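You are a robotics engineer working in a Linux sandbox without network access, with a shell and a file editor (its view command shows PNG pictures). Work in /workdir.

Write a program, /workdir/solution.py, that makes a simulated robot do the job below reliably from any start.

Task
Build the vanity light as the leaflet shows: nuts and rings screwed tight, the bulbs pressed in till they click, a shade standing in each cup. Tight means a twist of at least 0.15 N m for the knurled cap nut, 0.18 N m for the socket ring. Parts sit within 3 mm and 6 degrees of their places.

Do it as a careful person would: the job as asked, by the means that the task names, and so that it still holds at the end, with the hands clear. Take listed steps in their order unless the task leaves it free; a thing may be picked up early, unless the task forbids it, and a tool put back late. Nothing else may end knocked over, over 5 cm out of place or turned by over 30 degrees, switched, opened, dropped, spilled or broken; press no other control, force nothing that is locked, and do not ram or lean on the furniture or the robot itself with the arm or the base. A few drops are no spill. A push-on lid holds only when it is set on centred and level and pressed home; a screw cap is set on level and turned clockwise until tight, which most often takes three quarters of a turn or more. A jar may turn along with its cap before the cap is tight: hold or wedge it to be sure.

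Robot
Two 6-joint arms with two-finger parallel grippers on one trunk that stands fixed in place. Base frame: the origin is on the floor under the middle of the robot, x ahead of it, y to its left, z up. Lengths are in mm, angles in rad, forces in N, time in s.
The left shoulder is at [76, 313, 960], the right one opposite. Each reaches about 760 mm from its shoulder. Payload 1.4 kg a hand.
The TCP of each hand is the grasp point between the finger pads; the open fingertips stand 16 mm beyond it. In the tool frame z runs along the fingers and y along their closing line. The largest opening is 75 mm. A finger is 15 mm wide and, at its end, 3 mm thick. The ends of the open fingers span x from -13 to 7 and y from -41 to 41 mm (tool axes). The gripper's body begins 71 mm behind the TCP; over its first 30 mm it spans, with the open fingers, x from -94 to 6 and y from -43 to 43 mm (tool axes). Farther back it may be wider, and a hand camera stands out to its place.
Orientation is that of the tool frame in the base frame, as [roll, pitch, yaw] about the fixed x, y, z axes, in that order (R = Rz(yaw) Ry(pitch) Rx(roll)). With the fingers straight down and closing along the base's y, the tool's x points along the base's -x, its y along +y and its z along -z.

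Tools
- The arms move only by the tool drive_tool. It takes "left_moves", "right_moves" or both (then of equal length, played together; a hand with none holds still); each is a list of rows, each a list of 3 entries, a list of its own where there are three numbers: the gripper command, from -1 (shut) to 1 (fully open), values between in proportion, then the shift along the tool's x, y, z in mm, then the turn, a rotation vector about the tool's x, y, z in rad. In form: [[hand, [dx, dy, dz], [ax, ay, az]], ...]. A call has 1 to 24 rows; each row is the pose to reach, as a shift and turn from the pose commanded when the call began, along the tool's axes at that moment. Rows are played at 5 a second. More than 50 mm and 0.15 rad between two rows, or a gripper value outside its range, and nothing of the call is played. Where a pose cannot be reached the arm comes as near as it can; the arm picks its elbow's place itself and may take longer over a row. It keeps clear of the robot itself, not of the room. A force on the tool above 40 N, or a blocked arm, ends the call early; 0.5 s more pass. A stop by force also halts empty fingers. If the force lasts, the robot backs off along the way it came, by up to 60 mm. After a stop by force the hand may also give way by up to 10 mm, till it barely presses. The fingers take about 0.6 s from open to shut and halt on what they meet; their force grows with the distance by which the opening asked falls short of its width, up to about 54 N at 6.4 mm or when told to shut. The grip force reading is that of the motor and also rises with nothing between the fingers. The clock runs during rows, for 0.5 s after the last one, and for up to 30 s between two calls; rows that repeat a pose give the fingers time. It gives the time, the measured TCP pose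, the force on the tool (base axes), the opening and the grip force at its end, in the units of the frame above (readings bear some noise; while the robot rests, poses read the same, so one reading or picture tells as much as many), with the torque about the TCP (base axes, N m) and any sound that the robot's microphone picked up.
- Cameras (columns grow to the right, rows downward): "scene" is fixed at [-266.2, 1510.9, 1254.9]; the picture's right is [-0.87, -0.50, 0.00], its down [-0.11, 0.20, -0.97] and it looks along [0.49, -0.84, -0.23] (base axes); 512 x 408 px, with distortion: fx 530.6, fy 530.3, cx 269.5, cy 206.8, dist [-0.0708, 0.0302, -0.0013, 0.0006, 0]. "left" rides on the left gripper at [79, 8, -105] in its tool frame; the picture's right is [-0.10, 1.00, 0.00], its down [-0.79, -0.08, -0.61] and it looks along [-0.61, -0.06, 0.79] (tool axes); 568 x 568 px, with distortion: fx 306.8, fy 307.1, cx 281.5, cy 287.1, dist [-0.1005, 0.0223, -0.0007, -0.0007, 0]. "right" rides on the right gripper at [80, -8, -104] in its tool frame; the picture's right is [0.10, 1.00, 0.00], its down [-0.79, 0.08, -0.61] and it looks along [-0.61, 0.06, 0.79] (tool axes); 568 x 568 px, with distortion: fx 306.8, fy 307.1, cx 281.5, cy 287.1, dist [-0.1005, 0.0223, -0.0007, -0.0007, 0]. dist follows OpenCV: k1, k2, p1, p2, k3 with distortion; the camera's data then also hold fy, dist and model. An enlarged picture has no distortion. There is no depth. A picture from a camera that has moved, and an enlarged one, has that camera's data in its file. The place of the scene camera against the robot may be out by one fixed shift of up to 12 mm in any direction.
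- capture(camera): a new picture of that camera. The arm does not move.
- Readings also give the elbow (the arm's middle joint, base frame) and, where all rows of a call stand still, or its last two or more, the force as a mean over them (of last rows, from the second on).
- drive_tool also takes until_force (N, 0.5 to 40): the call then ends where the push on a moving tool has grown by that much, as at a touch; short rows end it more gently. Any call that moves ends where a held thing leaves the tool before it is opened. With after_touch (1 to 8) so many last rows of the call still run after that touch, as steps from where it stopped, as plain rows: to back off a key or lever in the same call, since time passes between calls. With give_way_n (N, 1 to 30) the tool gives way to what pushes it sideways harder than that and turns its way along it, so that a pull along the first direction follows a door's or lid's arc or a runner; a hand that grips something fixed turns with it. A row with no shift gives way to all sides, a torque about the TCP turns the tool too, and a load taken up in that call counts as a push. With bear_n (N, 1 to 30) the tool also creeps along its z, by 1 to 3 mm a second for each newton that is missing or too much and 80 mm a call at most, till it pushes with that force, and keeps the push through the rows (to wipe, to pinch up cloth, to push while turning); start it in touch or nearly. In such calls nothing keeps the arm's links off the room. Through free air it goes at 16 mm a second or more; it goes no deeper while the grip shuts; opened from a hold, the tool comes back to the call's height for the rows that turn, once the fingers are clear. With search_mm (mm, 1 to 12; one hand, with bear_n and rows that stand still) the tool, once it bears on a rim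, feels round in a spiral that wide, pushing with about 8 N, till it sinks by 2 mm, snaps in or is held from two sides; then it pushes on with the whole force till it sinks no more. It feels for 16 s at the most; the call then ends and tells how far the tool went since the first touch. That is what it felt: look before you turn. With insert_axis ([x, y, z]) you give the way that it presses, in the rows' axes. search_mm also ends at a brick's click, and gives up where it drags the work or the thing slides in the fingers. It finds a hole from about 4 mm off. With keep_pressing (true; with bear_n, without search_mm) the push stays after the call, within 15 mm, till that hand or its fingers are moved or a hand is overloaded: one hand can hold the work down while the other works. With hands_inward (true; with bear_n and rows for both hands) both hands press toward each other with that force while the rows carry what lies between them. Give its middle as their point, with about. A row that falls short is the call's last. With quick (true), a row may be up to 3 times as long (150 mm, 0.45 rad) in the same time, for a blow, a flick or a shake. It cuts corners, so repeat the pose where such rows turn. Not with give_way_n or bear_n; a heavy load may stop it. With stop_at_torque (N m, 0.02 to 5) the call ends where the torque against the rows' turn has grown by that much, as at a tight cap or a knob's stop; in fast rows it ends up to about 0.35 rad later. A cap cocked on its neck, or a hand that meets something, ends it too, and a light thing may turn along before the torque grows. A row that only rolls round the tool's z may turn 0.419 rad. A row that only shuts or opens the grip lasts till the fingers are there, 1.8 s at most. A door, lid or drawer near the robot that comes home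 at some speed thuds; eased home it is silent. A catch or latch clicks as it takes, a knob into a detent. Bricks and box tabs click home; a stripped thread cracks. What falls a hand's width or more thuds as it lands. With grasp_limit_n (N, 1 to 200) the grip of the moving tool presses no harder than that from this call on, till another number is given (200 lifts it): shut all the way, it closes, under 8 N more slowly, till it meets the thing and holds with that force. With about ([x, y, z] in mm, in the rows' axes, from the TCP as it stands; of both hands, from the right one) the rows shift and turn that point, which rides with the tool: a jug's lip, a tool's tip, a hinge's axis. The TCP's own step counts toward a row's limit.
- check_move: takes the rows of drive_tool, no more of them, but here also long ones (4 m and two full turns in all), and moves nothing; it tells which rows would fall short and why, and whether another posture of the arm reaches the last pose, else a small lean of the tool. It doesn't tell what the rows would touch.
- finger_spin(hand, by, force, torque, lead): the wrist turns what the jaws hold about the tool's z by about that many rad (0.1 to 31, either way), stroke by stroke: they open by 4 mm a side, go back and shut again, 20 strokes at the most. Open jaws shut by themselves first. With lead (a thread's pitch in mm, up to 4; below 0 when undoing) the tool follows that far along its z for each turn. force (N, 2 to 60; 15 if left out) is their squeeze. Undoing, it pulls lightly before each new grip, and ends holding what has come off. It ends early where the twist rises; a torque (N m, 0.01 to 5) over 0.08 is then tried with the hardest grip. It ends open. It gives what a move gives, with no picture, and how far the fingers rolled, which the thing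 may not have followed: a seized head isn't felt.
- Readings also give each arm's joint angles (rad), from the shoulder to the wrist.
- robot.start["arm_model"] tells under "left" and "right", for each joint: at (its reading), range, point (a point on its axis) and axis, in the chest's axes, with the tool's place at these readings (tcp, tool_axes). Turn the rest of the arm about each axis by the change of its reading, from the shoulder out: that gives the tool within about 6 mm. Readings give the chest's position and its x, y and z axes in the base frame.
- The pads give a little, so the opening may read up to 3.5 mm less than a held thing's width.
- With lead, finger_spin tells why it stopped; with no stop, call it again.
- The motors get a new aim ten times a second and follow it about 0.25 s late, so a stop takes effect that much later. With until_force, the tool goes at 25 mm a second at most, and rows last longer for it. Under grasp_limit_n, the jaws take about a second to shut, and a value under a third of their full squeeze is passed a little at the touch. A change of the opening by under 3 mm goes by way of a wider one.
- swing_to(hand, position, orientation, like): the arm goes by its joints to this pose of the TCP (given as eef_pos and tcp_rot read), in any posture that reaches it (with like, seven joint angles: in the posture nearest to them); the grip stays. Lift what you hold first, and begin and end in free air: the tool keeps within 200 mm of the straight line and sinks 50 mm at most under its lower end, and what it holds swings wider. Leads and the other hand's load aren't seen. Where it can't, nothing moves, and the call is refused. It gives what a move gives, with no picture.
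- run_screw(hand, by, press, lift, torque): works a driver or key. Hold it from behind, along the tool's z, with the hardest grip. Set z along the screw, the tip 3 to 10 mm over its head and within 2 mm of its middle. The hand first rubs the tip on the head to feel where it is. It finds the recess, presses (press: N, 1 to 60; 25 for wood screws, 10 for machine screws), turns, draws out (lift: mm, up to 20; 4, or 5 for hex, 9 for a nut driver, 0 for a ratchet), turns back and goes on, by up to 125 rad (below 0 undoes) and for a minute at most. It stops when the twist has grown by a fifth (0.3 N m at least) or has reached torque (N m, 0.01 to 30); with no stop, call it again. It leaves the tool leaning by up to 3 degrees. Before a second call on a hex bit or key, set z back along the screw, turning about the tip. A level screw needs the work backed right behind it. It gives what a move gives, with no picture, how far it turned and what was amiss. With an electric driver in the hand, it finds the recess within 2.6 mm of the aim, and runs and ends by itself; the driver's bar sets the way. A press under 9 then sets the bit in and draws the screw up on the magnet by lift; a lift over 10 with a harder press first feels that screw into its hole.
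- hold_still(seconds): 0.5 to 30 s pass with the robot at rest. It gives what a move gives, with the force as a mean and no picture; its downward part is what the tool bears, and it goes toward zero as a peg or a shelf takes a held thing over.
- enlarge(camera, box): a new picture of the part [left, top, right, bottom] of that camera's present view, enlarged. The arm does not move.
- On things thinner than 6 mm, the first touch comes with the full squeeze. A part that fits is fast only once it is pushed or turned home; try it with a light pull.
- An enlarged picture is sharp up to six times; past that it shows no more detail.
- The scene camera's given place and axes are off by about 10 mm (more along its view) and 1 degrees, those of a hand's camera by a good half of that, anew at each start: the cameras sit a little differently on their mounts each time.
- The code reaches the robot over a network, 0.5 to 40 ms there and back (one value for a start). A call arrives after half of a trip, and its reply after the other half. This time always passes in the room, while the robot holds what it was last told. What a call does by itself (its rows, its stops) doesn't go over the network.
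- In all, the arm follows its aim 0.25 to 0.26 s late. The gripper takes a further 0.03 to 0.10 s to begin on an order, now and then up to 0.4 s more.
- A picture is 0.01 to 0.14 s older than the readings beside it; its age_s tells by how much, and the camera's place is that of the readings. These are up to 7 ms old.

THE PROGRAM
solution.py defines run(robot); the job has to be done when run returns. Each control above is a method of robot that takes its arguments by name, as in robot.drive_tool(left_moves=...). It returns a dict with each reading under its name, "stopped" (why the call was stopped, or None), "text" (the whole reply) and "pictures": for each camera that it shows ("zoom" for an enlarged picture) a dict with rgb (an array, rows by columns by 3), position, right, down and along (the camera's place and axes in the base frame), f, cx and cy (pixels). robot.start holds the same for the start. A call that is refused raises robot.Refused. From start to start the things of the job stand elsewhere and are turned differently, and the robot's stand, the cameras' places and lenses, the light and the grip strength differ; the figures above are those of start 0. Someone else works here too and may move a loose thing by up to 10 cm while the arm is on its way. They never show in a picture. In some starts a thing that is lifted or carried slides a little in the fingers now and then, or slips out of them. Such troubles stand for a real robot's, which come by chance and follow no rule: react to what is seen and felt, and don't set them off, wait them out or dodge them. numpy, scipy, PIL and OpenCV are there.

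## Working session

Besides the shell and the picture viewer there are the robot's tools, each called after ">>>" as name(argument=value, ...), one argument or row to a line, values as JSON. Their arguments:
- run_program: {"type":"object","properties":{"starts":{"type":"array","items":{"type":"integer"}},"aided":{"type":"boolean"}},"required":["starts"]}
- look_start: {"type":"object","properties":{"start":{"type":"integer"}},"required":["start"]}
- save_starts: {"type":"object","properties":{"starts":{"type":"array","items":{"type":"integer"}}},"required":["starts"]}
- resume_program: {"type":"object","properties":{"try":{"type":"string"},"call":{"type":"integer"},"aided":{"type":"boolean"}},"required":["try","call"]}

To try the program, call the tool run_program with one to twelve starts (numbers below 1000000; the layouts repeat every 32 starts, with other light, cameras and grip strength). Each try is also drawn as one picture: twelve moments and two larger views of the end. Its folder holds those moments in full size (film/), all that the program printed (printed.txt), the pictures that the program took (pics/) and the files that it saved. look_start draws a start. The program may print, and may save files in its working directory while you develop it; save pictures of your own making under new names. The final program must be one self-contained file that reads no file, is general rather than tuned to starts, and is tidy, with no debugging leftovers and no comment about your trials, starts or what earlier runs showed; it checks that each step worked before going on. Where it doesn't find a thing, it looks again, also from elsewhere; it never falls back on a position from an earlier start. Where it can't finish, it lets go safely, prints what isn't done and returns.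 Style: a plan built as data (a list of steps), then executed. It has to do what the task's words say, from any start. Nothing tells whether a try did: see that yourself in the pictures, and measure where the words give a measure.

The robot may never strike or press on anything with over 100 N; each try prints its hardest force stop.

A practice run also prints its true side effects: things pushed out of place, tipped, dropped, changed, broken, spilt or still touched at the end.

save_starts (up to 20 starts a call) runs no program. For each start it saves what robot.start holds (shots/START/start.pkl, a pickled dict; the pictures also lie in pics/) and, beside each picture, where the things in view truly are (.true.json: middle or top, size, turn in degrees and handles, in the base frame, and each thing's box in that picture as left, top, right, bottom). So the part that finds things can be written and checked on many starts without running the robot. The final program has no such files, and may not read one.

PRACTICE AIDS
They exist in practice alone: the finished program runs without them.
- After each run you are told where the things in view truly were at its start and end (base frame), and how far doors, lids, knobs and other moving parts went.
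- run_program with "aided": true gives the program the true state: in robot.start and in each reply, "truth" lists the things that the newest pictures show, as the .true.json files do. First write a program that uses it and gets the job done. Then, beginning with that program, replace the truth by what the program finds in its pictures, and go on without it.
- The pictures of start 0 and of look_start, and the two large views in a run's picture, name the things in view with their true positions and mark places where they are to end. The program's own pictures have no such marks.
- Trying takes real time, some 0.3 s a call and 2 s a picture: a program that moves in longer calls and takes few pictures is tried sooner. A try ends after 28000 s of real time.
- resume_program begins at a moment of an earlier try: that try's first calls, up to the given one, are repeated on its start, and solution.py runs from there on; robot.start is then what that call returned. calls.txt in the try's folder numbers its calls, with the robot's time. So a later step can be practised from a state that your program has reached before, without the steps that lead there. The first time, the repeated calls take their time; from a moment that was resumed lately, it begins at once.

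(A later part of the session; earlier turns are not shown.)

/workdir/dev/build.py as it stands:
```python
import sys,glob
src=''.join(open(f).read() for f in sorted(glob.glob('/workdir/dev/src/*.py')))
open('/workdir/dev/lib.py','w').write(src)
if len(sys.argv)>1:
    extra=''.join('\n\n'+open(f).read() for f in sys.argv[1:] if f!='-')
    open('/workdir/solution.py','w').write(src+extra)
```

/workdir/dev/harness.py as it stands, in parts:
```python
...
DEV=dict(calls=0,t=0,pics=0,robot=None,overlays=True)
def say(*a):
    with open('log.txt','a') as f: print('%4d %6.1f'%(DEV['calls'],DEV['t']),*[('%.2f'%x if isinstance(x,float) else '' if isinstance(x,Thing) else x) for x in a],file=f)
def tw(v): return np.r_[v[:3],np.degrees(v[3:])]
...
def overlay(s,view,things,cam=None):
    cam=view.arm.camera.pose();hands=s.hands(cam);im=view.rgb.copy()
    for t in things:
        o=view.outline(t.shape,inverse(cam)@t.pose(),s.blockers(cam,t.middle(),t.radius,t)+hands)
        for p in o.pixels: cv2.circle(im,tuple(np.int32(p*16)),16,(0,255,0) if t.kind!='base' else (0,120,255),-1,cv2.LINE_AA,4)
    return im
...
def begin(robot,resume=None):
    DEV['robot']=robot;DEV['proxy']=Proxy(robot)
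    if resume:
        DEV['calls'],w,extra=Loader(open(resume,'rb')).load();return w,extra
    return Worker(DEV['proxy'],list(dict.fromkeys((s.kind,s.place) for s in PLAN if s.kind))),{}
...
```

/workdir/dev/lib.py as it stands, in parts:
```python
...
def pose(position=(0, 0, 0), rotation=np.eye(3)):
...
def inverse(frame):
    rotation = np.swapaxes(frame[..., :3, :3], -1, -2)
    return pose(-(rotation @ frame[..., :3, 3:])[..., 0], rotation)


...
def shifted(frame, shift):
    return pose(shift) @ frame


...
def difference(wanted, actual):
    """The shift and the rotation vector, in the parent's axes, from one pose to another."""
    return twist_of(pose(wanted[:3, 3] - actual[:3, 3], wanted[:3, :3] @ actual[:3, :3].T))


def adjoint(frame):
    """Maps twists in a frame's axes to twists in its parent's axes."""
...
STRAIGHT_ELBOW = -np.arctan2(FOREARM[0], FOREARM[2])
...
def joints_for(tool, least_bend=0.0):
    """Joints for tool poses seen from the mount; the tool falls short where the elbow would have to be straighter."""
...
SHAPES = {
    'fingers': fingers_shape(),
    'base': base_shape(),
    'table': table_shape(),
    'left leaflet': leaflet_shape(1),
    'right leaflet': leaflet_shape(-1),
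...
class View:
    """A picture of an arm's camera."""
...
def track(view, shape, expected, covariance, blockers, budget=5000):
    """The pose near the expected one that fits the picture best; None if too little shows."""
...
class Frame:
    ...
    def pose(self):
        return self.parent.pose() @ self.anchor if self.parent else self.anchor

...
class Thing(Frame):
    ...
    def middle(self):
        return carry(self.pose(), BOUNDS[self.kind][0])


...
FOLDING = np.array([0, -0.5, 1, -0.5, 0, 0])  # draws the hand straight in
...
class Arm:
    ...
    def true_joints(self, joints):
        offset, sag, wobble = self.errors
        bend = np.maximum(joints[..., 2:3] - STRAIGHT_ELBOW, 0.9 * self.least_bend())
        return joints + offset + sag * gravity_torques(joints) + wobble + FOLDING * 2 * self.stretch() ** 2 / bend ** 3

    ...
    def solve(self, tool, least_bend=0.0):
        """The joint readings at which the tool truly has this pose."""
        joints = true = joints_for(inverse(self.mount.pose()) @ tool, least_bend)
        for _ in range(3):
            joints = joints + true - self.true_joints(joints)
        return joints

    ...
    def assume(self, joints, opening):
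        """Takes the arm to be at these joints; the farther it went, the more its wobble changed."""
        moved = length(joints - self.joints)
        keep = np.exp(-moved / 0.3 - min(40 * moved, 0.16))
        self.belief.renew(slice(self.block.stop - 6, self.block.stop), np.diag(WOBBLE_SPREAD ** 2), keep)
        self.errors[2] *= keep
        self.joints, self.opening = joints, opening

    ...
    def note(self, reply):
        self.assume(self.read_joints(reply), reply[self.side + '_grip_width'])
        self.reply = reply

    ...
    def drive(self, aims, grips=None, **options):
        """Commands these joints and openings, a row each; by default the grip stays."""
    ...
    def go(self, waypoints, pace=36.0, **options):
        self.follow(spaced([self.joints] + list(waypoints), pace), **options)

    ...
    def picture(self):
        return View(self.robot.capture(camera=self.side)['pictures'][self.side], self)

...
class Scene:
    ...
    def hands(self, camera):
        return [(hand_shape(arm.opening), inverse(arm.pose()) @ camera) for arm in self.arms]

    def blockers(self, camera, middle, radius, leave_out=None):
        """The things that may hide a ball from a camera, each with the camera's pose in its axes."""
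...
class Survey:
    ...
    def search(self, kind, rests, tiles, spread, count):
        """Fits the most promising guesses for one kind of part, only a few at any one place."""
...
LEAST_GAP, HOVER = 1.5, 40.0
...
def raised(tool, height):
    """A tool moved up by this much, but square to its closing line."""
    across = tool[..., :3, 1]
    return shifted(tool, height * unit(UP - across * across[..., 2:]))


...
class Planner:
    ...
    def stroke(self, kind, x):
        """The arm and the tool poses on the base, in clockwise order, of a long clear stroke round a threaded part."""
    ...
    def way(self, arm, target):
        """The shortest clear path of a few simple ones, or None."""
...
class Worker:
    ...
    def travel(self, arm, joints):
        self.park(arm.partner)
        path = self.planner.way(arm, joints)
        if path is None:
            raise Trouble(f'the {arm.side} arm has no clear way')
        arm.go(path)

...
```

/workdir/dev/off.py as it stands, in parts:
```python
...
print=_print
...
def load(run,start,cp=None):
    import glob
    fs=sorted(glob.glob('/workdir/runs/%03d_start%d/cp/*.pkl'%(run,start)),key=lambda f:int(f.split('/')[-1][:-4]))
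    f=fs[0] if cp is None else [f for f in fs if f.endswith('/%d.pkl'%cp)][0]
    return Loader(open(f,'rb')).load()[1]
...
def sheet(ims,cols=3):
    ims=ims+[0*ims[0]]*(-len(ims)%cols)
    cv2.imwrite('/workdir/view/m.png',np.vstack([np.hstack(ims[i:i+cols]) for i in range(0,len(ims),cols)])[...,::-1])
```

```bash
cd /workdir/dev; cat > x16.py <<'E'
@guarded
def run(robot):
    w,_=begin(robot,'/workdir/runs/037_start103/cp/268.pkl');s=w.scene
    arm,tools=w.planner.stroke('nut',55.0);arm.grip=32.8
    q=arm.solve(raised(s.base.pose()@tools[0],HOVER));out=[]
    w.travel(arm,q)
    for k,f in enumerate([0,0,0.05,0.1,0.15,0.2,0.3,0.4,0.2,0.1,0.05,0]):
        if k: arm.go([q+FOLDING*f],20,rest=3)
        v=arm.picture();r=DEV['last'];out.append((arm.joints,r['pictures']['right'],{k:v for k,v in r.items() if k!='pictures'}))
        say('Q',(arm.joints*1e3).round(),'lag',((arm.aim-arm.joints)*1e3).round(),'F',arm.reply['right_contact_force'],arm.reply['right_joint angles'],r['pictures']['right'].get('age_s'))
        if k in (0,7): DEV['proxy'].enlarge(camera='scene',box=[150,70,390,310])
    pickle.dump(out,open('out.pkl','wb'))
E
python3 build.py harness.py x16.py
```

```text
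(no output)
```

>>> resume_program(
  try="037_start103",
  call=268,
  aided=true,
)

```text
start 103: the program ran to its end; ended at 628 s after 26 calls; force stops 0; side effects: none; picture: runs/038_start103/film.png
truly, at the start (base frame, mm): cover bar middle [362.0, -94.0, 744.0], turned -91.0 degrees; stem sleeve middle [488.0, 120.0, 750.0], turned 16.0 degrees; shade cup middle [483.0, 199.0, 748.0], turned -75.0 degrees; opal shade middle [437.0, -401.0, 782.0], turned -23.0 degrees; stem sleeve middle [538.0, -11.0, 750.0], turned 102.0 degrees; shade cup middle [585.0, 182.0, 748.0], turned 116.0 degrees; opal shade middle [539.0, -348.0, 782.0], turned -103.0 degrees; stem sleeve middle [429.0, -103.0, 750.0], turned -87.0 degrees; shade cup middle [752.0, 201.0, 748.0], turned 22.0 degrees; opal shade middle [452.0, -250.0, 782.0], turned -102.0 degrees; knurled cap nut middle [437.0, 64.0, 749.0], turned -51.0 degrees; knurled cap nut middle [428.0, -312.0, 749.0], turned -113.0 degrees; socket ring middle [433.0, -41.0, 753.0], turned -102.0 degrees; capsule bulb middle [549.0, -166.0, 766.0], turned -112.0 degrees; socket ring middle [352.0, -341.0, 753.0], turned -35.0 degrees; capsule bulb middle [530.0, -102.0, 766.0], turned -112.0 degrees
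truly, at the end (base frame, mm): cover bar middle [589.0, -81.0, 774.0], turned -90.0 degrees; stem sleeve middle [488.0, 120.0, 750.0], turned 16.0 degrees; shade cup middle [483.0, 199.0, 748.0], turned -75.0 degrees; opal shade middle [437.0, -401.0, 782.0], turned -23.0 degrees; stem sleeve middle [538.0, -11.0, 750.0], turned 102.0 degrees; shade cup middle [585.0, 182.0, 748.0], turned 116.0 degrees; opal shade middle [539.0, -348.0, 782.0], turned -103.0 degrees; stem sleeve middle [429.0, -103.0, 750.0], turned -87.0 degrees; shade cup middle [752.0, 201.0, 748.0], turned 22.0 degrees; opal shade middle [452.0, -250.0, 782.0], turned -102.0 degrees; knurled cap nut middle [590.0, -25.0, 788.0], turned -80.0 degrees; knurled cap nut middle [590.0, -135.0, 794.0], turned -122.0 degrees; socket ring middle [433.0, -41.0, 753.0], turned -102.0 degrees; capsule bulb middle [549.0, -166.0, 766.0], turned -112.0 degrees; socket ring middle [352.0, -341.0, 753.0], turned -35.0 degrees; capsule bulb middle [530.0, -102.0, 766.0], turned -112.0 degrees
```

```bash
cd /workdir/dev; grep -a " Q " ../runs/038_start103/log.txt | cut -c1-230; cat > p17.py <<'E'
import sys;sys.path.insert(0,'/workdir/dev')
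from off import *
w=load(37,103,268);arm=w.scene.arms[1];s=w.scene
out=pickle.load(open('/workdir/runs/038_start103/out.pkl','rb'));ims=[]
for q,pic,r in out:
    arm.assume(q,32.6);v=View(pic,arm);cam=arm.camera.pose();bl=s.hands(cam)+s.blockers(cam,s.base.middle(),190,s.base)
    best=None
    for i in range(16):
        B=shifted(s.base.pose(),s.random.normal(size=3)*[10,5,8]*(i>0));root=adjoint(inverse(B)@arm.pose())*[3,3,3,.02,.02,.02]
        fit=track(v,SHAPES['base'],inverse(cam)@B,root@root.T,bl,3000)
        if fit and (best is None or fit.quality>best.quality): best=fit
        if best.quality>0.55: break
    true=s.base.pose()@inverse(best.pose)@inverse(arm.camera.anchor)
    print('bend %.2f'%(q[2]-STRAIGHT_ELBOW),'%.2f'%best.quality,tw(difference(true,arm.pose())).round(1))
    ims.append(cv2.resize(overlay(s,v,[s.base]),(380,380),interpolation=cv2.INTER_AREA))
sheet(ims[:8],4)
E
cd tmp; python3 ../p17.py
```

```text
 270  610.9 Q [ 295. 1048. -806. -635.  208.  569.] lag [  6.  22. -12.  22.  -8.   5.] F [-10.5, -3.6, -2.0] [0.295, 1.047, 0.0, 0.764, 0.935, 1.363, -0.569] 0.03
 273  612.4 Q [ 295. 1064. -772. -608.  213.  585.] lag [  5.   6. -14.  -6.   9.  11.] F [-6.2, -2.1, -0.3] [0.295, 1.065, 0.0, 0.799, 0.963, 1.358, -0.585] 0.02
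 275  614.1 Q [ 295. 1035. -756. -649.  209.  584.] lag [  1. -38.  20. -20.  -9.   1.] F [9.7, 2.4, -0.3] [0.295, 1.035, 0.0, 0.815, 0.922, 1.361, -0.585] 0.03
 277  615.6 Q [ 295. 1015. -709. -676.  213.  585.] lag [  5. -43.  23. -18.   9.  11.] F [10.1, 2.4, -0.2] [0.295, 1.016, 0.0, 0.862, 0.895, 1.358, -0.585] 0.01
 279  617.1 Q [ 294.  981. -642. -712.  210.  584.] lag [  2. -34.   6.  -6. -10.   1.] F [10.3, 2.5, -0.2] [0.293, 0.981, 0.0, 0.929, 0.859, 1.361, -0.585] 0.03
 281  618.7 Q [ 295.  958. -604. -730.  215.  585.] lag [  5. -36.  18. -14.   8.  11.] F [7.2, 2.3, -0.6] [0.295, 0.958, 0.0, 0.967, 0.841, 1.356, -0.585] 0.04
 283  620.2 Q [ 293.  906. -503. -777.  211.  585.] lag [  2. -34.  17. -17. -11.   1.] F [8.5, 2.4, -0.4] [0.293, 0.906, 0.0, 1.068, 0.794, 1.36, -0.585] 0.02
 285  621.7 Q [ 296.  861. -413. -822.  213.  588.] lag [  4. -38.  28. -22.  -1.   8.] F [8.9, 2.1, -0.1] [0.295, 0.86, 0.0, 1.157, 0.749, 1.358, -0.588] 0.04
 288  623.2 Q [ 295.  944. -601. -726.  206.  585.] lag [  1.  26. -17.  13.  -6. -10.] F [-10.7, -2.0, -0.6] [0.295, 0.944, 0.0, 0.97, 0.845, 1.365, -0.585] 0.02
 290  625.0 Q [ 296.  995. -704. -677.  213.  586.] lag [  4.  25. -13.  14.   9.  10.] F [-9.3, -2.7, -0.9] [0.297, 0.995, 0.0, 0.867, 0.894, 1.358, -0.586] 0.03
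 292  626.5 Q [ 293. 1033. -777. -637.  208.  585.] lag [ -2.  12.   9.  -2.  -8. -11.] F [-7.5, -2.3, -1.3] [0.293, 1.033, 0.0, 0.794, 0.934, 1.363, -0.585] 0.01
 294  628.0 Q [ 297. 1056. -827. -606.  212.  585.] lag [ 4. 14.  9. -8. 11.  0.] F [-3.9, -0.8, 0.4] [0.297, 1.056, 0.0, 0.744, 0.965, 1.36, -0.585] 0.02
bend 0.52 0.24 [15.8 -2.8 10.9 -0.7 -0.6 -0.3]
bend 0.56 0.69 [-1.  -3.   0.3 -0.2 -0.2 -0.3]
bend 0.57 0.67 [-1.3 -2.4 -0.7  0.1 -0.2 -0.1]
bend 0.62 0.66 [-0.7 -2.7 -1.6  0.1  0.1 -0.2]
bend 0.69 0.69 [-1.7 -1.5 -0.8 -0.1 -0.2 -0.1]
bend 0.73 0.68 [-0.7 -2.6 -1.1 -0.2 -0.  -0.2]
bend 0.83 0.71 [-1.2 -0.9 -0.9 -0.1 -0.1 -0.1]
bend 0.92 0.71 [-0.6 -2.3 -1.2 -0.1 -0.1 -0.2]
bend 0.73 0.71 [ 0.1 -1.4  1.3  0.1 -0.2 -0. ]
bend 0.63 0.68 [ 0.9 -2.3  1.4 -0.   0.1 -0.3]
bend 0.55 0.63 [ 0.1  0.1  0.5 -0.2  0.  -0.1]
bend 0.50 0.68 [-1.3 -3.9  2.9  0.8 -0.5 -0.3]
```

View /workdir/view/m.png

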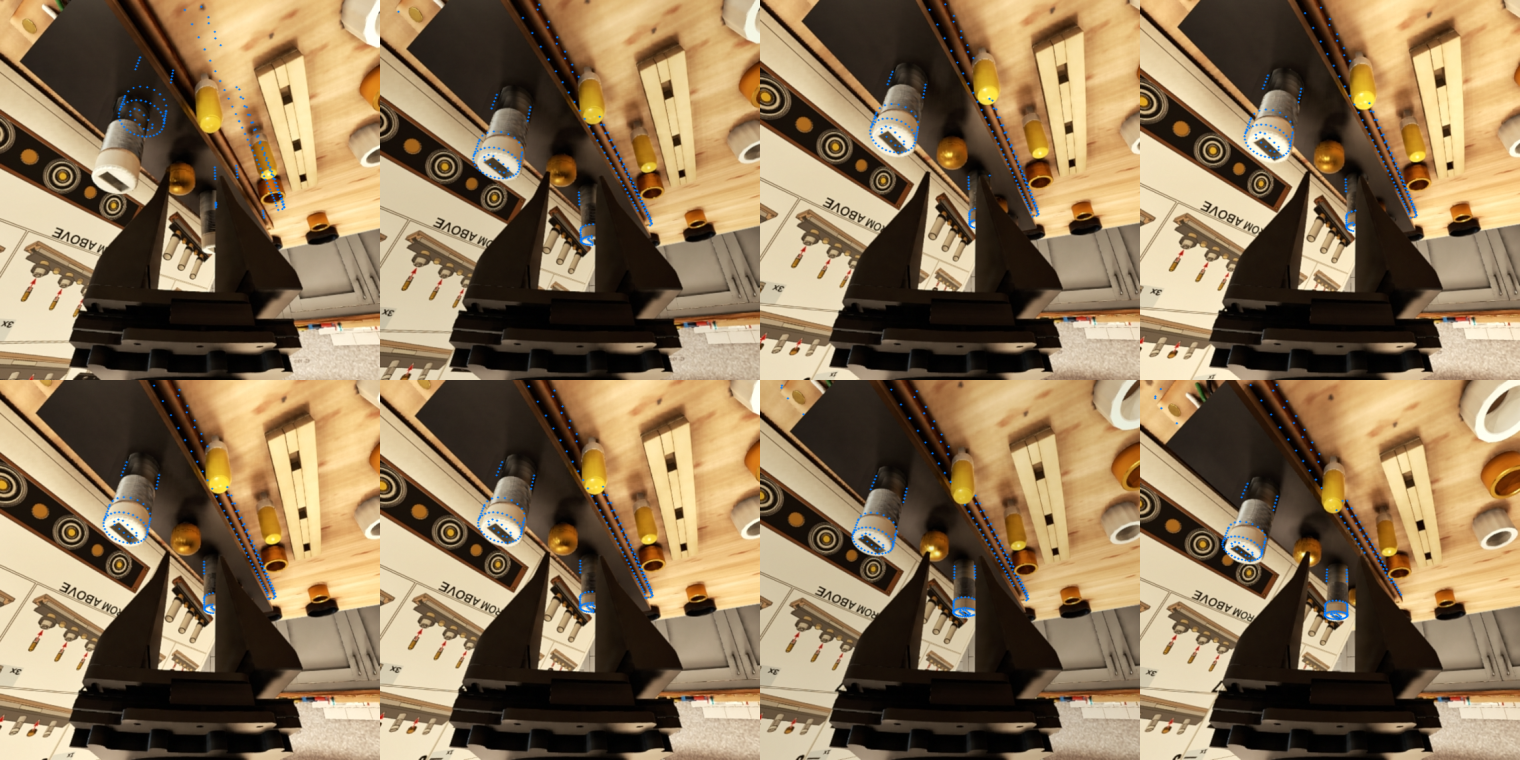

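```bash
cd /workdir/dev; cat > p18.py <<'E'
import pickle,numpy as np
out=pickle.load(open('/workdir/runs/038_start103/out.pkl','rb'))
for q,pic,r in out[:3]:
    print({k:v for k,v in r.items() if k not in('truth','text') and not k.startswith('left')},np.round(pic['position'],1),np.round(pic['along'],3),q)
E
python3 p18.py; grep -n "" ../runs/038_start103/calls.txt | tail -28 | head -8; W=250 ./lg 38 103 268 274
```

```text
{'stopped': None, 'taken': ''} [ 521.9 -220.9  916.1] [ 0.525  0.718 -0.458] [ 0.29451433  1.04784504 -0.80615599 -0.63543946  0.20793935  0.56904114]
{'stopped': None, 'taken': ''} [ 512.2 -224.7  902.6] [ 0.478  0.716 -0.508] [ 0.29513161  1.06442092 -0.77213654 -0.60785552  0.2131862   0.58483416]
{'stopped': None, 'taken': ''} [ 517.9 -223.7  911.1] [ 0.507  0.721 -0.473] [ 0.2947809   1.03472546 -0.75594434 -0.64863692  0.20927082  0.58437453]
267:267 607.1 s capture
268:268 607.3 s enlarge
269:269 610.9 s drive_tool
270:270 610.9 s capture
271:271 610.9 s enlarge
272:272 612.4 s drive_tool
273:273 612.4 s capture
274:274 614.1 s drive_tool
 269 610.9 mv r 13 at [582 -137 845] asked [-16 379 -948 1055 187 616] err [-1 -1 -7 -7 -3 -16] [3.1 0.3 3 ] lag [6 22 -12 22 -8 5] F [-10.5 -3.6 -2.0] w 32.40
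 270 610.9 Q [295 1048 -806 -635 208 569] lag [6 22 -12 22 -8 5] F [-10.5 -3.6 -2.0] [0.295 1.047 0.0 0.764 0.935 1.363 -0.569] 0.03
 272 612.4 mv r 2 at [566 -141 826] asked [1 1 7 7 3 16] err [-0 15 27 21 2 -0] [-12.5 -3.6 -15.3] lag [5 6 -14 -6 9 11] F [-6.2 -2.1 -0.3] w 32.40
 273 612.4 Q [295 1064 -772 -608 213 585] lag [5 6 -14 -6 9 11] F [-6.2 -2.1 -0.3] [0.295 1.065 0.0 0.799 0.963 1.358 -0.585] 0.02
 274 614.1 mv r 3 at [576 -139 838] asked [0 -40 23 -46 -2 0] err [-1 11 -7 5 -2 -1] [-0.5 -0.9 -3.5] lag [1 -38 20 -20 -9 1] F [9.7 2.4 -0.3] w 32.40
```

```bash
cd /workdir/dev; cat > st2.py <<'E'
import re,glob,numpy as np
n=0
for f in sorted(glob.glob('/workdir/runs/03[2-7]_start*/log.txt')):
    L=open(f,errors='ignore').read().split('\n');mv=''
    for i,l in enumerate(L):
        if ' mv ' in l: mv=l
        if re.search(r'see . wide (cup[\d.]+ )*bas[\d.]+$',l) and int(l.split()[0])>10:
            q=[float(x) for x in re.findall(r'[a-z]([01]\.\d+)',l)];n+=1
            if max(q)<0.36: print(f.split('/')[3],re.sub(r'\s+',' ',l),'|',re.sub(r'\s+',' ',mv)[10:150])
print(n)
E
python3 st2.py | tail -40
```

```text
032_start7  312 689.1 see r wide bas0.15 |  mv r 13 at [ 581. -136. 838.] asked [ -42. 178. -465. 496. 334. 940.] err [ 1. 22. -26. 16. 1. -1.] [-0.4 0.8 -4.5] lag [ -6. -49. 39. -31.
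034_start39  111 242.3 see r wide bas0.08 |  mv r 12 at [ 620. -186. 917.] asked [-239. 432. -468. 21. 699. 1128.] err [ -2. -20. 51. -43. -7. -2.] [ 2.7 -1.8 -2.4] lag [ -3. 41. -70. 
034_start39  146 331.0 see r wide bas0.10 |  mv r 7 at [ 596. -127. 865.] asked [ -1. 2. -297. 296. 0. 1.] err [ -2. -15. 25. -51. 1. 6.] [ 8.6 0.9 2.1] lag [ -3. 36. -44. 66. -1. 5.] 
034_start39  146 331.0 see r wide bas0.19 |  mv r 7 at [ 596. -127. 865.] asked [ -1. 2. -297. 296. 0. 1.] err [ -2. -15. 25. -51. 1. 6.] [ 8.6 0.9 2.1] lag [ -3. 36. -44. 66. -1. 5.] 
034_start39  274 616.8 see r wide bas0.31 |  mv r 24 at [ 468. -492. 928.] asked [-657. 24. -140. 583. 978. 2836.] err [ -1. 18. -5. -21. -3. -5.] [ 4.3 -3.5 -7. ] lag [ -4. 3. -14. 36
034_start39  351 801.9 see r wide bas0.08 |  mv r 12 at [ 557. -384. 914.] asked [ -75. 912. -1395. 1145. 339. 1221.] err [ 3. 11. -19. 6. -5. -3.] [ 1.8 0.3 -0.7] lag [-8. 10. -0. 9. 
034_start39  364 852.3 see l wide bas0.28 |  mv l 11 at [ 406. 40. 932.] asked [ 199. -235. 164. 727. -216. 706.] err [ 1. -1. 3. 6. 1. -4.] [-1.5 1.7 -0.3] lag [ 4. -26. 10. 9. -12. 1
034_start39  387 887.1 see r wide bas0.14 |  mv r 5 at [ 590. -283. 977.] asked [ 104. 144. -461. 123. -92. -393.] err [ 2. 2. -24. 7. 1. -0.] [ 1.9 1.1 5.6] lag [ 3. 19. 5. 8. -12. -1
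034_start39  389 890.2 see r wide bas0.19 |  mv r 10 at [ 532. -363. 946.] asked [-189. -202. 467. -38. 291. 1069.] err [ 0. 4. -10. 1. -2. -3.] [ 1.7 -0.5 0.7] lag [ -5. -31. 23. -16.
034_start41  850 1673.4 see l wide bas0.32 | 4 mv l 16 at [ 464. 383. 953.] asked [ 532. -124. 204. 400. -736. -2023.] err [-1. 0. 3. 2. 4. 9.] [-1.6 -0.1 -0.9] lag [ 5. -27. 10. 13. -1
034_start41  869 1705.3 see r wide bas0.35 | 3 mv r 16 at [ 435. -445. 959.] asked [-658. -102. 153. 437. 765. 2140.] err [-2. 1. -1. 17. -8. 1.] [-4.2 -0.1 -0.3] lag [ -3. -28. 14. -2.
034_start41  896 1779.4 see r wide bas0.23 | 4 mv r 4 at [341. -71. 976.] asked [ 56. -468. 720. -206. -36. -272.] err [ 3. -7. 2. -7. -2. 1.] [ 0.2 1.3 1.9] lag [ 1. -20. 11. -8. -9. -
034_start41  985 1979.0 see r wide bas0.04 | 0 mv r 5 at [ 581. -273. 974.] asked [ -21. 403. -716. 92. 29. 209.] err [ 7. 13. -20. 4. -2. -3.] [ 2.2 3.6 -0.9] lag [-12. 8. 1. 11. 13. 1
034_start41 1036 2085.7 see r wide bas0.01 | 7 mv r 6 at [ 574. -248. 922.] asked [ 94. 500. -496. -72. 196. 296.] err [ 0. 4. 25. -26. -3. 1.] [ 1.6 -0.2 -8. ] lag [ 4. 17. -44. 11. 14
034_start42  199 362.7 see r wide bas0.33 |  mv r 3 at [ 533. -137. 819.] asked [ -1. -50. -6. 56. 0. 0.] err [-3. -0. -3. -4. 0. -1.] [ 2.2 -0.7 1.9] lag [ -2. -27. -16. 19. -0. 1.] F
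034_start43  804 1550.5 see r wide bas0.07 | 5 mv r 14 at [ 152. -340. 994.] asked [ -187. -1841. 1311. 92. -167. -895.] err [ -1. -16. 1. 5. -19. -13.] [-2.9 -1.4 0.1] lag [ -3. -11. 1
037_start103  270 611.0 see r wide bas0.04 |  mv r 13 at [ 582. -136. 845.] asked [ -16. 379. -948. 1055. 187. 616.] err [ 1. -1. -11. -5. -5. -16.] [ 3.1 1.4 3.6] lag [ 3. 22. -8. 20. 
037_start103  270 611.0 see r wide bas0.10 |  mv r 13 at [ 582. -136. 845.] asked [ -16. 379. -948. 1055. 187. 616.] err [ 1. -1. -11. -5. -5. -16.] [ 3.1 1.4 3.6] lag [ 3. 22. -8. 20. 
3867
```

```bash
cd /workdir/dev; cat > x16.py <<'E'
@guarded
def run(robot):
    w,_=begin(robot,'/workdir/runs/037_start103/cp/268.pkl');s=w.scene
    arm,tools=w.planner.stroke('nut',55.0);arm.grip=32.8
    q=arm.solve(raised(s.base.pose()@tools[0],HOVER));q0=arm.joints.copy();path=w.planner.way(arm,q)
    def look(tag):
        v=arm.picture();cam=arm.camera.pose();bl=s.hands(cam)+s.blockers(cam,s.base.middle(),190,s.base)
        root=adjoint(inverse(s.base.pose())@arm.pose())*[3,3,3,.02,.02,.02]
        fit=track(v,SHAPES['base'],inverse(cam)@s.base.pose(),root@root.T,bl,3000);true=s.base.pose()@inverse(fit.pose)@inverse(arm.camera.anchor)
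        say('Q',tag,(arm.joints*1e3).round(),'lag',((arm.aim-arm.joints)*1e3).round(),'F',arm.reply['right_contact_force'],'%.2f'%fit.quality,tw(difference(true,arm.pose())).round(1))
    def back(): arm.go(path[-2::-1]+[q0])
    arm.go(path);look('fast')
    for i in range(3): arm.note(DEV['proxy'].hold_still(seconds=0.5));look('held')
    back();arm.go(path,18);look('slow')
    back();arm.go(path,rest=5);look('rest5')
    back();arm.go(path);look('fast')
    back();arm.go(path[:-1]+[q+0.06*FOLDING]);look('fast+0.06')
    back();arm.go(path[:-1]+[q+0.03*FOLDING]);look('fast+0.03')
    back();arm.go(path[:-1]+[q-0.03*FOLDING]);look('fast-0.03')
E
python3 build.py harness.py x16.py
```

```text
(no output)
```

>>> resume_program(
  try="037_start103",
  call=268,
)

```text
start 103: the program ran to its end; ended at 659 s after 27 calls; force stops 0; side effects: none; picture: runs/039_start103/film.png
truly, at the start (base frame, mm): cover bar middle [362.0, -94.0, 744.0], turned -91.0 degrees; stem sleeve middle [488.0, 120.0, 750.0], turned 16.0 degrees; shade cup middle [483.0, 199.0, 748.0], turned -75.0 degrees; opal shade middle [437.0, -401.0, 782.0], turned -23.0 degrees; stem sleeve middle [538.0, -11.0, 750.0], turned 102.0 degrees; shade cup middle [585.0, 182.0, 748.0], turned 116.0 degrees; opal shade middle [539.0, -348.0, 782.0], turned -103.0 degrees; stem sleeve middle [429.0, -103.0, 750.0], turned -87.0 degrees; shade cup middle [752.0, 201.0, 748.0], turned 22.0 degrees; opal shade middle [452.0, -250.0, 782.0], turned -102.0 degrees; knurled cap nut middle [437.0, 64.0, 749.0], turned -51.0 degrees; knurled cap nut middle [428.0, -312.0, 749.0], turned -113.0 degrees; socket ring middle [433.0, -41.0, 753.0], turned -102.0 degrees; capsule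 bulb middle [549.0, -166.0, 766.0], turned -112.0 degrees; socket ring middle [352.0, -341.0, 753.0], turned -35.0 degrees; capsule bulb middle [530.0, -102.0, 766.0], turned -112.0 degrees
truly, at the end (base frame, mm): cover bar middle [589.0, -81.0, 774.0], turned -90.0 degrees; stem sleeve middle [488.0, 120.0, 750.0], turned 16.0 degrees; shade cup middle [483.0, 199.0, 748.0], turned -75.0 degrees; opal shade middle [437.0, -401.0, 782.0], turned -23.0 degrees; stem sleeve middle [538.0, -11.0, 750.0], turned 102.0 degrees; shade cup middle [585.0, 182.0, 748.0], turned 116.0 degrees; opal shade middle [539.0, -348.0, 782.0], turned -103.0 degrees; stem sleeve middle [429.0, -103.0, 750.0], turned -87.0 degrees; shade cup middle [752.0, 201.0, 748.0], turned 22.0 degrees; opal shade middle [452.0, -250.0, 782.0], turned -102.0 degrees; knurled cap nut middle [590.0, -25.0, 788.0], turned -80.0 degrees; knurled cap nut middle [590.0, -135.0, 794.0], turned -122.0 degrees; socket ring middle [433.0, -41.0, 753.0], turned -102.0 degrees; capsule bulb middle [549.0, -166.0, 766.0], turned -112.0 degrees; socket ring middle [352.0, -341.0, 753.0], turned -35.0 degrees; capsule bulb middle [530.0, -102.0, 766.0], turned -112.0 degrees
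```

```bash
cd /workdir/dev; grep -a " Q \|Error\|Trouble" ../runs/039_start103/log.txt | sed 's/\[ */[/g; s/  */ /g; s/\. / /g' | cut -c1-200
```

```text
 270 611.0 Q fast [295 1052 -821 -627 210 569.] lag [5 18 3 13 -10 5.] F [-9.8, -4.2, -1.6] 0.11 [2.9 5 0.7 0.2 -1.1 -0.8]
 272 612.1 Q held [295 1061 -826 -606 209 570.] lag [5 10 8 -8 -9 5.] F [-7.9, -2.7, 0.2] 0.48 [-2.4 -2.3 0.4 -0.8 0.3 2 ]
 274 613.2 Q held [295 1061 -827 -606 209 569.] lag [5 9 9 -8 -9 5.] F [-9.1, -3.2, 0.0] 0.48 [-2.3 -2.2 0.5 -1.2 0.6 2.3]
 276 614.3 Q held [295 1061 -827 -606 209 569.] lag [5 9 9 -8 -9 5.] F [-9.0, -2.7, -0.1] 0.50 [-2.3 -2.2 0.5 -1.1 0.6 2.3]
 280 624.0 Q slow [295 1054 -807 -618 209 580.] lag [5 16 -11 4 -9 -5.] F [-10.9, -3.2, -1.0] 0.14 [-7.9 -2.2 0.3 0.6 1.2 1.2]
 283 631.7 Q rest5 [293 1058 -784 -609 208 571.] lag [7 13 -34 -5 -8 3.] F [-6.3, -2.5, -1.0] 0.39 [-4.6 -3.9 1.8 -0.2 0.8 1.7]
 286 638.5 Q fast [293 1051 -819 -625 210 571.] lag [7 19 1 11 -9 3.] F [-10.5, -2.5, -1.6] 0.11 [2.8 5.7 2 -0.1 -0.8 -0.9]
 289 645.2 Q fast+0.06 [295 1020 -738 -653 208 570.] lag [5 20 -20 9 -8 4.] F [-9.1, -2.6, -1.1] 0.11 [-8.8 -2 -1.5 0.4 1.2 1.1]
 292 652.0 Q fast+0.03 [297 1038 -771 -647 204 565.] lag [3 17 -16 18 -3 9.] F [-9.8, -2.3, -0.3] 0.15 [-5.8 -1 -3.5 -1 0.2 1.4]
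 295 658.7 Q fast-0.03 [296 1056 -841 -610 206 569.] lag [4 29 -7 12 -6 6.] F [-11.2, -3.5, -1.1] 0.10 [2.6 2.4 1 0.9 -0.8 -0.7]
```

```bash
cd /workdir/dev; cat > x16.py <<'E'
@guarded
def run(robot):
    w,_=begin(robot,'/workdir/runs/037_start103/cp/268.pkl');s=w.scene
    arm,tools=w.planner.stroke('nut',55.0);arm.grip=32.8
    q=arm.solve(raised(s.base.pose()@tools[0],HOVER));q0=arm.joints.copy();path=w.planner.way(arm,q);say(np.array(path))
    def look(tag):
        v=arm.picture();best=None;e=arm.errors.copy();bel=arm.pose()
        for d in (0,0.02,-0.02,0.04,0.06,0.08,0.1,-0.04,-0.06,0.12):
            arm.errors[2,2]+=d;cam=arm.camera.pose();arm.errors[:]=e;bl=s.hands(arm.camera.pose())+s.blockers(cam,s.base.middle(),190,s.base)
            root=adjoint(inverse(s.base.pose())@arm.pose())*[3,3,3,.02,.02,.02]
            fit=track(v,SHAPES['base'],inverse(cam)@s.base.pose(),root@root.T,bl,3000)
            if fit and (best is None or fit.quality>best.quality): best=fit
            if best.quality>0.62: break
        true=s.base.pose()@inverse(best.pose)@inverse(arm.camera.anchor)
        say('Q',tag,DEV['t'],(arm.joints*1e3).round(),'lag',((arm.aim-arm.joints)*1e3).round(),'%.2f'%best.quality,tw(difference(true,arm.pose())).round(1),'dq',((joints_for(inverse(arm.mount.pose())@true)-arm.true_joints(arm.joints))*1e3).round())
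    def hold(n=1):
        for i in range(n): arm.drive([arm.aim]);look(' held')
    def back(): arm.go(path[-2::-1]+[q0]);look('back');hold(1)
    arm.go(path);look('fast');hold(3)
    back();arm.go(path,18);look('slow');hold()
    back();arm.go(path,9);look('slower');hold()
    for f in (0.1,0.2,0.4):
        back();arm.go(path[:-1]+[q+f*FOLDING]);look('fast+%.1f'%f);hold()
E
python3 build.py harness.py x16.py
```

```text
(no output)
```

>>> resume_program(
  try="037_start103",
  call=268,
)

```text
start 103: the program ran to its end; ended at 677 s after 51 calls; force stops 0; side effects: none; picture: runs/040_start103/film.png
truly, at the start (base frame, mm): cover bar middle [362.0, -94.0, 744.0], turned -91.0 degrees; stem sleeve middle [488.0, 120.0, 750.0], turned 16.0 degrees; shade cup middle [483.0, 199.0, 748.0], turned -75.0 degrees; opal shade middle [437.0, -401.0, 782.0], turned -23.0 degrees; stem sleeve middle [538.0, -11.0, 750.0], turned 102.0 degrees; shade cup middle [585.0, 182.0, 748.0], turned 116.0 degrees; opal shade middle [539.0, -348.0, 782.0], turned -103.0 degrees; stem sleeve middle [429.0, -103.0, 750.0], turned -87.0 degrees; shade cup middle [752.0, 201.0, 748.0], turned 22.0 degrees; opal shade middle [452.0, -250.0, 782.0], turned -102.0 degrees; knurled cap nut middle [437.0, 64.0, 749.0], turned -51.0 degrees; knurled cap nut middle [428.0, -312.0, 749.0], turned -113.0 degrees; socket ring middle [433.0, -41.0, 753.0], turned -102.0 degrees; capsule bulb middle [549.0, -166.0, 766.0], turned -112.0 degrees; socket ring middle [352.0, -341.0, 753.0], turned -35.0 degrees; capsule bulb middle [530.0, -102.0, 766.0], turned -112.0 degrees
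truly, at the end (base frame, mm): cover bar middle [589.0, -81.0, 774.0], turned -90.0 degrees; stem sleeve middle [488.0, 120.0, 750.0], turned 16.0 degrees; shade cup middle [483.0, 199.0, 748.0], turned -75.0 degrees; opal shade middle [437.0, -401.0, 782.0], turned -23.0 degrees; stem sleeve middle [538.0, -11.0, 750.0], turned 102.0 degrees; shade cup middle [585.0, 182.0, 748.0], turned 116.0 degrees; opal shade middle [539.0, -348.0, 782.0], turned -103.0 degrees; stem sleeve middle [429.0, -103.0, 750.0], turned -87.0 degrees; shade cup middle [752.0, 201.0, 748.0], turned 22.0 degrees; opal shade middle [452.0, -250.0, 782.0], turned -102.0 degrees; knurled cap nut middle [590.0, -25.0, 788.0], turned -80.0 degrees; knurled cap nut middle [590.0, -135.0, 794.0], turned -122.0 degrees; socket ring middle [433.0, -41.0, 753.0], turned -102.0 degrees; capsule bulb middle [549.0, -166.0, 766.0], turned -112.0 degrees; socket ring middle [352.0, -341.0, 753.0], turned -35.0 degrees; capsule bulb middle [530.0, -102.0, 766.0], turned -112.0 degrees
```

```bash
cd /workdir/dev; grep -a " Q \|Error\|Trouble" ../runs/040_start103/log.txt | sed 's/\[ */[/g; s/  */ /g; s/\. / /g' | cut -c1-200
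```

```text
 270 611.0 Q fast 611.00 [295 1044 -793 -642 207 567.] lag [5 26 -25 28 -6 7.] 0.65 [-17.7 -7.7 -22.5 -1.4 4 -0.2] dq [-3 6 71 -2 -4 1.]
 272 612.1 Q held 612.10 [295 1047 -805 -623 206 567.] lag [5 23 -13 10 -6 7.] 0.56 [0.5 -1.6 -0.5 -1.3 0.1 -0.2] dq [4 12 -22 17 -22 -1.]
 274 613.4 Q held 613.40 [296 1047 -805 -623 206 567.] lag [5 23 -13 10 -6 7.] 0.55 [0.4 -1.6 -0.5 -1.3 0 -0.2] dq [4 10 -19 15 -23 -1.]
 276 614.8 Q held 614.80 [296 1049 -807 -623 206 567.] lag [4 22 -11 9 -6 7.] 0.55 [0.6 -1.8 -0 -1.9 1.5 -0.7] dq [5 57 -113 88 -28 -10.]
 278 618.7 Q back 618.70 [311 672 141 -1674 25 -26.] lag [5 20 -10 -25 -11 -16.] 0.51 [-0.1 -1.9 1.7 0.2 -0.4 -0.3] dq [-4 -9 12 -11 0 -2.]
 280 620.0 Q held 620.00 [311 672 141 -1676 23 -28.] lag [4 20 -10 -23 -9 -14.] 0.54 [0.6 -1.6 1.8 -0.3 -0.1 -0.1] dq [-2 -4 -2 6 -4 4.]
 283 626.9 Q slow 626.90 [294 1060 -815 -615 208 585.] lag [6 10 -2 2 -8 -10.] 0.52 [-13.8 -6.9 -14.2 -1.6 3.4 -1 ] dq [-2 9 33 20 -14 -14.]
 285 628.2 Q held 628.20 [295 1061 -827 -609 207 585.] lag [5 9 9 -4 -7 -10.] 0.54 [0.3 -2.3 1.3 0 0.3 -0.4] dq [-5 6 -16 15 1 -3.]
 287 632.2 Q back 632.20 [311 667 148 -1679 22 -30.] lag [5 25 -17 -20 -9 -12.] 0.52 [0.4 -1.5 1.6 -0.3 -0.4 -0.1] dq [-1 -5 4 -4 -5 4.]
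 289 633.5 Q held 633.50 [311 667 146 -1681 21 -33.] lag [4 24 -15 -18 -7 -9.] 0.44 [0.8 -1.5 2.2 -0.5 -0.3 0.2] dq [-1 -4 -1 4 -4 9.]
 293 645.6 Q slower 645.60 [295 1042 -794 -629 208 580.] lag [5 29 -24 15 -7 -5.] 0.62 [0.1 -2.3 1.4 0.1 -0.2 -0.2] dq [-5 -11 16 -10 1 0.]
 295 646.4 Q held 646.40 [295 1041 -798 -623 207 580.] lag [5 29 -19 10 -7 -6.] 0.59 [-0.5 -2.6 2.1 -0.2 -0.3 -0.2] dq [-3 -14 19 -8 -4 1.]
 297 650.3 Q back 650.30 [310 670 141 -1670 26 -31.] lag [5 21 -10 -29 -12 -11.] 0.53 [0.4 -1.6 0.3 0 -0.7 0.1] dq [-3 -5 14 -20 1 6.]
 299 651.7 Q held 651.70 [310 671 140 -1671 26 -33.] lag [5 21 -9 -28 -12 -9.] 0.52 [0.3 -1.4 1.6 -0.3 -0.2 -0.1] dq [-1 -4 1 3 -5 3.]
 301 655.7 Q fast+0.1 655.70 [297 1012 -726 -686 206 570.] lag [3 8 8 -7 -6 4.] 0.44 [-13.4 -6.8 -11.2 -1.9 4.6 -0.7] dq [-2 41 -43 86 -11 -7.]
 303 657.0 Q held 657.00 [297 1012 -735 -681 207 571.] lag [3 9 17 -12 -6 4.] 0.61 [-0 -2.5 2.2 0.2 -0 -0.4] dq [-5 -8 7 -0 2 -2.]
 305 661.0 Q back 661.00 [309 672 138 -1670 27 -31.] lag [7 19 -7 -29 -14 -11.] 0.50 [0.5 -1.7 1.2 -0.2 -0.4 -0.1] dq [-2 -5 6 -7 -4 4.]
 307 662.3 Q held 662.30 [309 672 138 -1670 27 -33.] lag [6 19 -7 -29 -13 -9.] 0.56 [0.5 -1.8 1.2 -0.2 -0.5 -0.2] dq [-1 -5 9 -10 -6 4.]
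 309 666.3 Q fast+0.2 666.30 [295 962 -601 -726 206 572.] lag [5 -40 15 -18 -6 2.] 0.70 [-1 -2.6 -2.3 -0 -0 -0.1] dq [-4 -7 22 -14 0 3.]
 311 667.1 Q held 667.10 [295 957 -600 -730 206 573.] lag [5 -35 15 -13 -5 2.] 0.62 [-0.6 -2.6 -1.2 0.1 -0 -0.2] dq [-5 -7 19 -12 1 2.]
 313 670.6 Q back 670.60 [313 667 143 -1670 26 -31.] lag [3 25 -12 -29 -13 -11.] 0.52 [0.2 -1.5 2.1 0.1 0.3 -0.1] dq [-4 -3 -7 16 3 -1.]
 315 671.9 Q held 671.90 [314 667 143 -1674 24 -35.] lag [2 25 -12 -25 -11 -7.] 0.44 [1.7 -0.9 2.3 0.1 -1.4 0.3] dq [-2 -9 21 -36 0 9.]
 317 676.0 Q fast+0.4 676.00 [295 862 -414 -817 206 570.] lag [5 -40 28 -27 -6 5.] 0.72 [-0.3 -2.2 -1 0.1 -0 -0.2] dq [-4 -4 11 -8 1 1.]
 319 676.8 Q held 676.80 [295 861 -414 -821 206 569.] lag [5 -38 28 -23 -6 5.] 0.73 [-0.2 -2.2 -1.2 0.1 -0.1 -0.2] dq [-4 -4 12 -10 1 1.]
```

```bash
cd /workdir/dev; cat >> st1.py <<'E'
for r in rows:
    if r['kind']=='nut' and (r['cam']>-0.17 or r['drags']>1): print(r['f'],r['n'],r['drags'],r['cam'],'%.1f'%r['err'],r['F'])
E
python3 st1.py | grep "^0"; grep -ah ">> choice" ../runs/03[2-7]_start*/log.txt | awk '{print $5,$6,$7}' | awk '{t=int($3/8.6+0.5); n[t]++} END{for(k in n) print k*0.15, n[k]}' | sort -n | tr '\n' ';'
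```

```text
029_start10 177 1 -0.15 2.2 8.8
029_start14 233 1 -0.16 1.5 7.4
029_start3 291 1 -0.16 1.6 7.3
029_start6 158 2 -0.29 1.3 9.0
029_start9 97 1 0.05 0.2 10.2
032_start1 169 2 -0.32 2.4 8.5
032_start11 219 2 -0.29 2.8 8.9
032_start5 80 3 -0.12 1.3 8.5
032_start7 151 1 -0.13 3.8 9.4
034_start41 96 1 -0.06 0.8 7.0
034_start42 190 1 0.05 4.3 8.0
037_start100 81 3 -0.06 4.7 9.8
037_start101 100 2 0.13 13.9 31.0
037_start103 258 1 -0.15 2.6 6.8
037_start105 127 1 0.05 0.9 15.1
037_start97 163 2 -0.15 3.6 12.0
-0.75 1;0 5;0.15 17;0.3 14;0.45 52;0.6 114;0.75 78;0.9 29;1.05 16;1.2 3;1.65 2;
```

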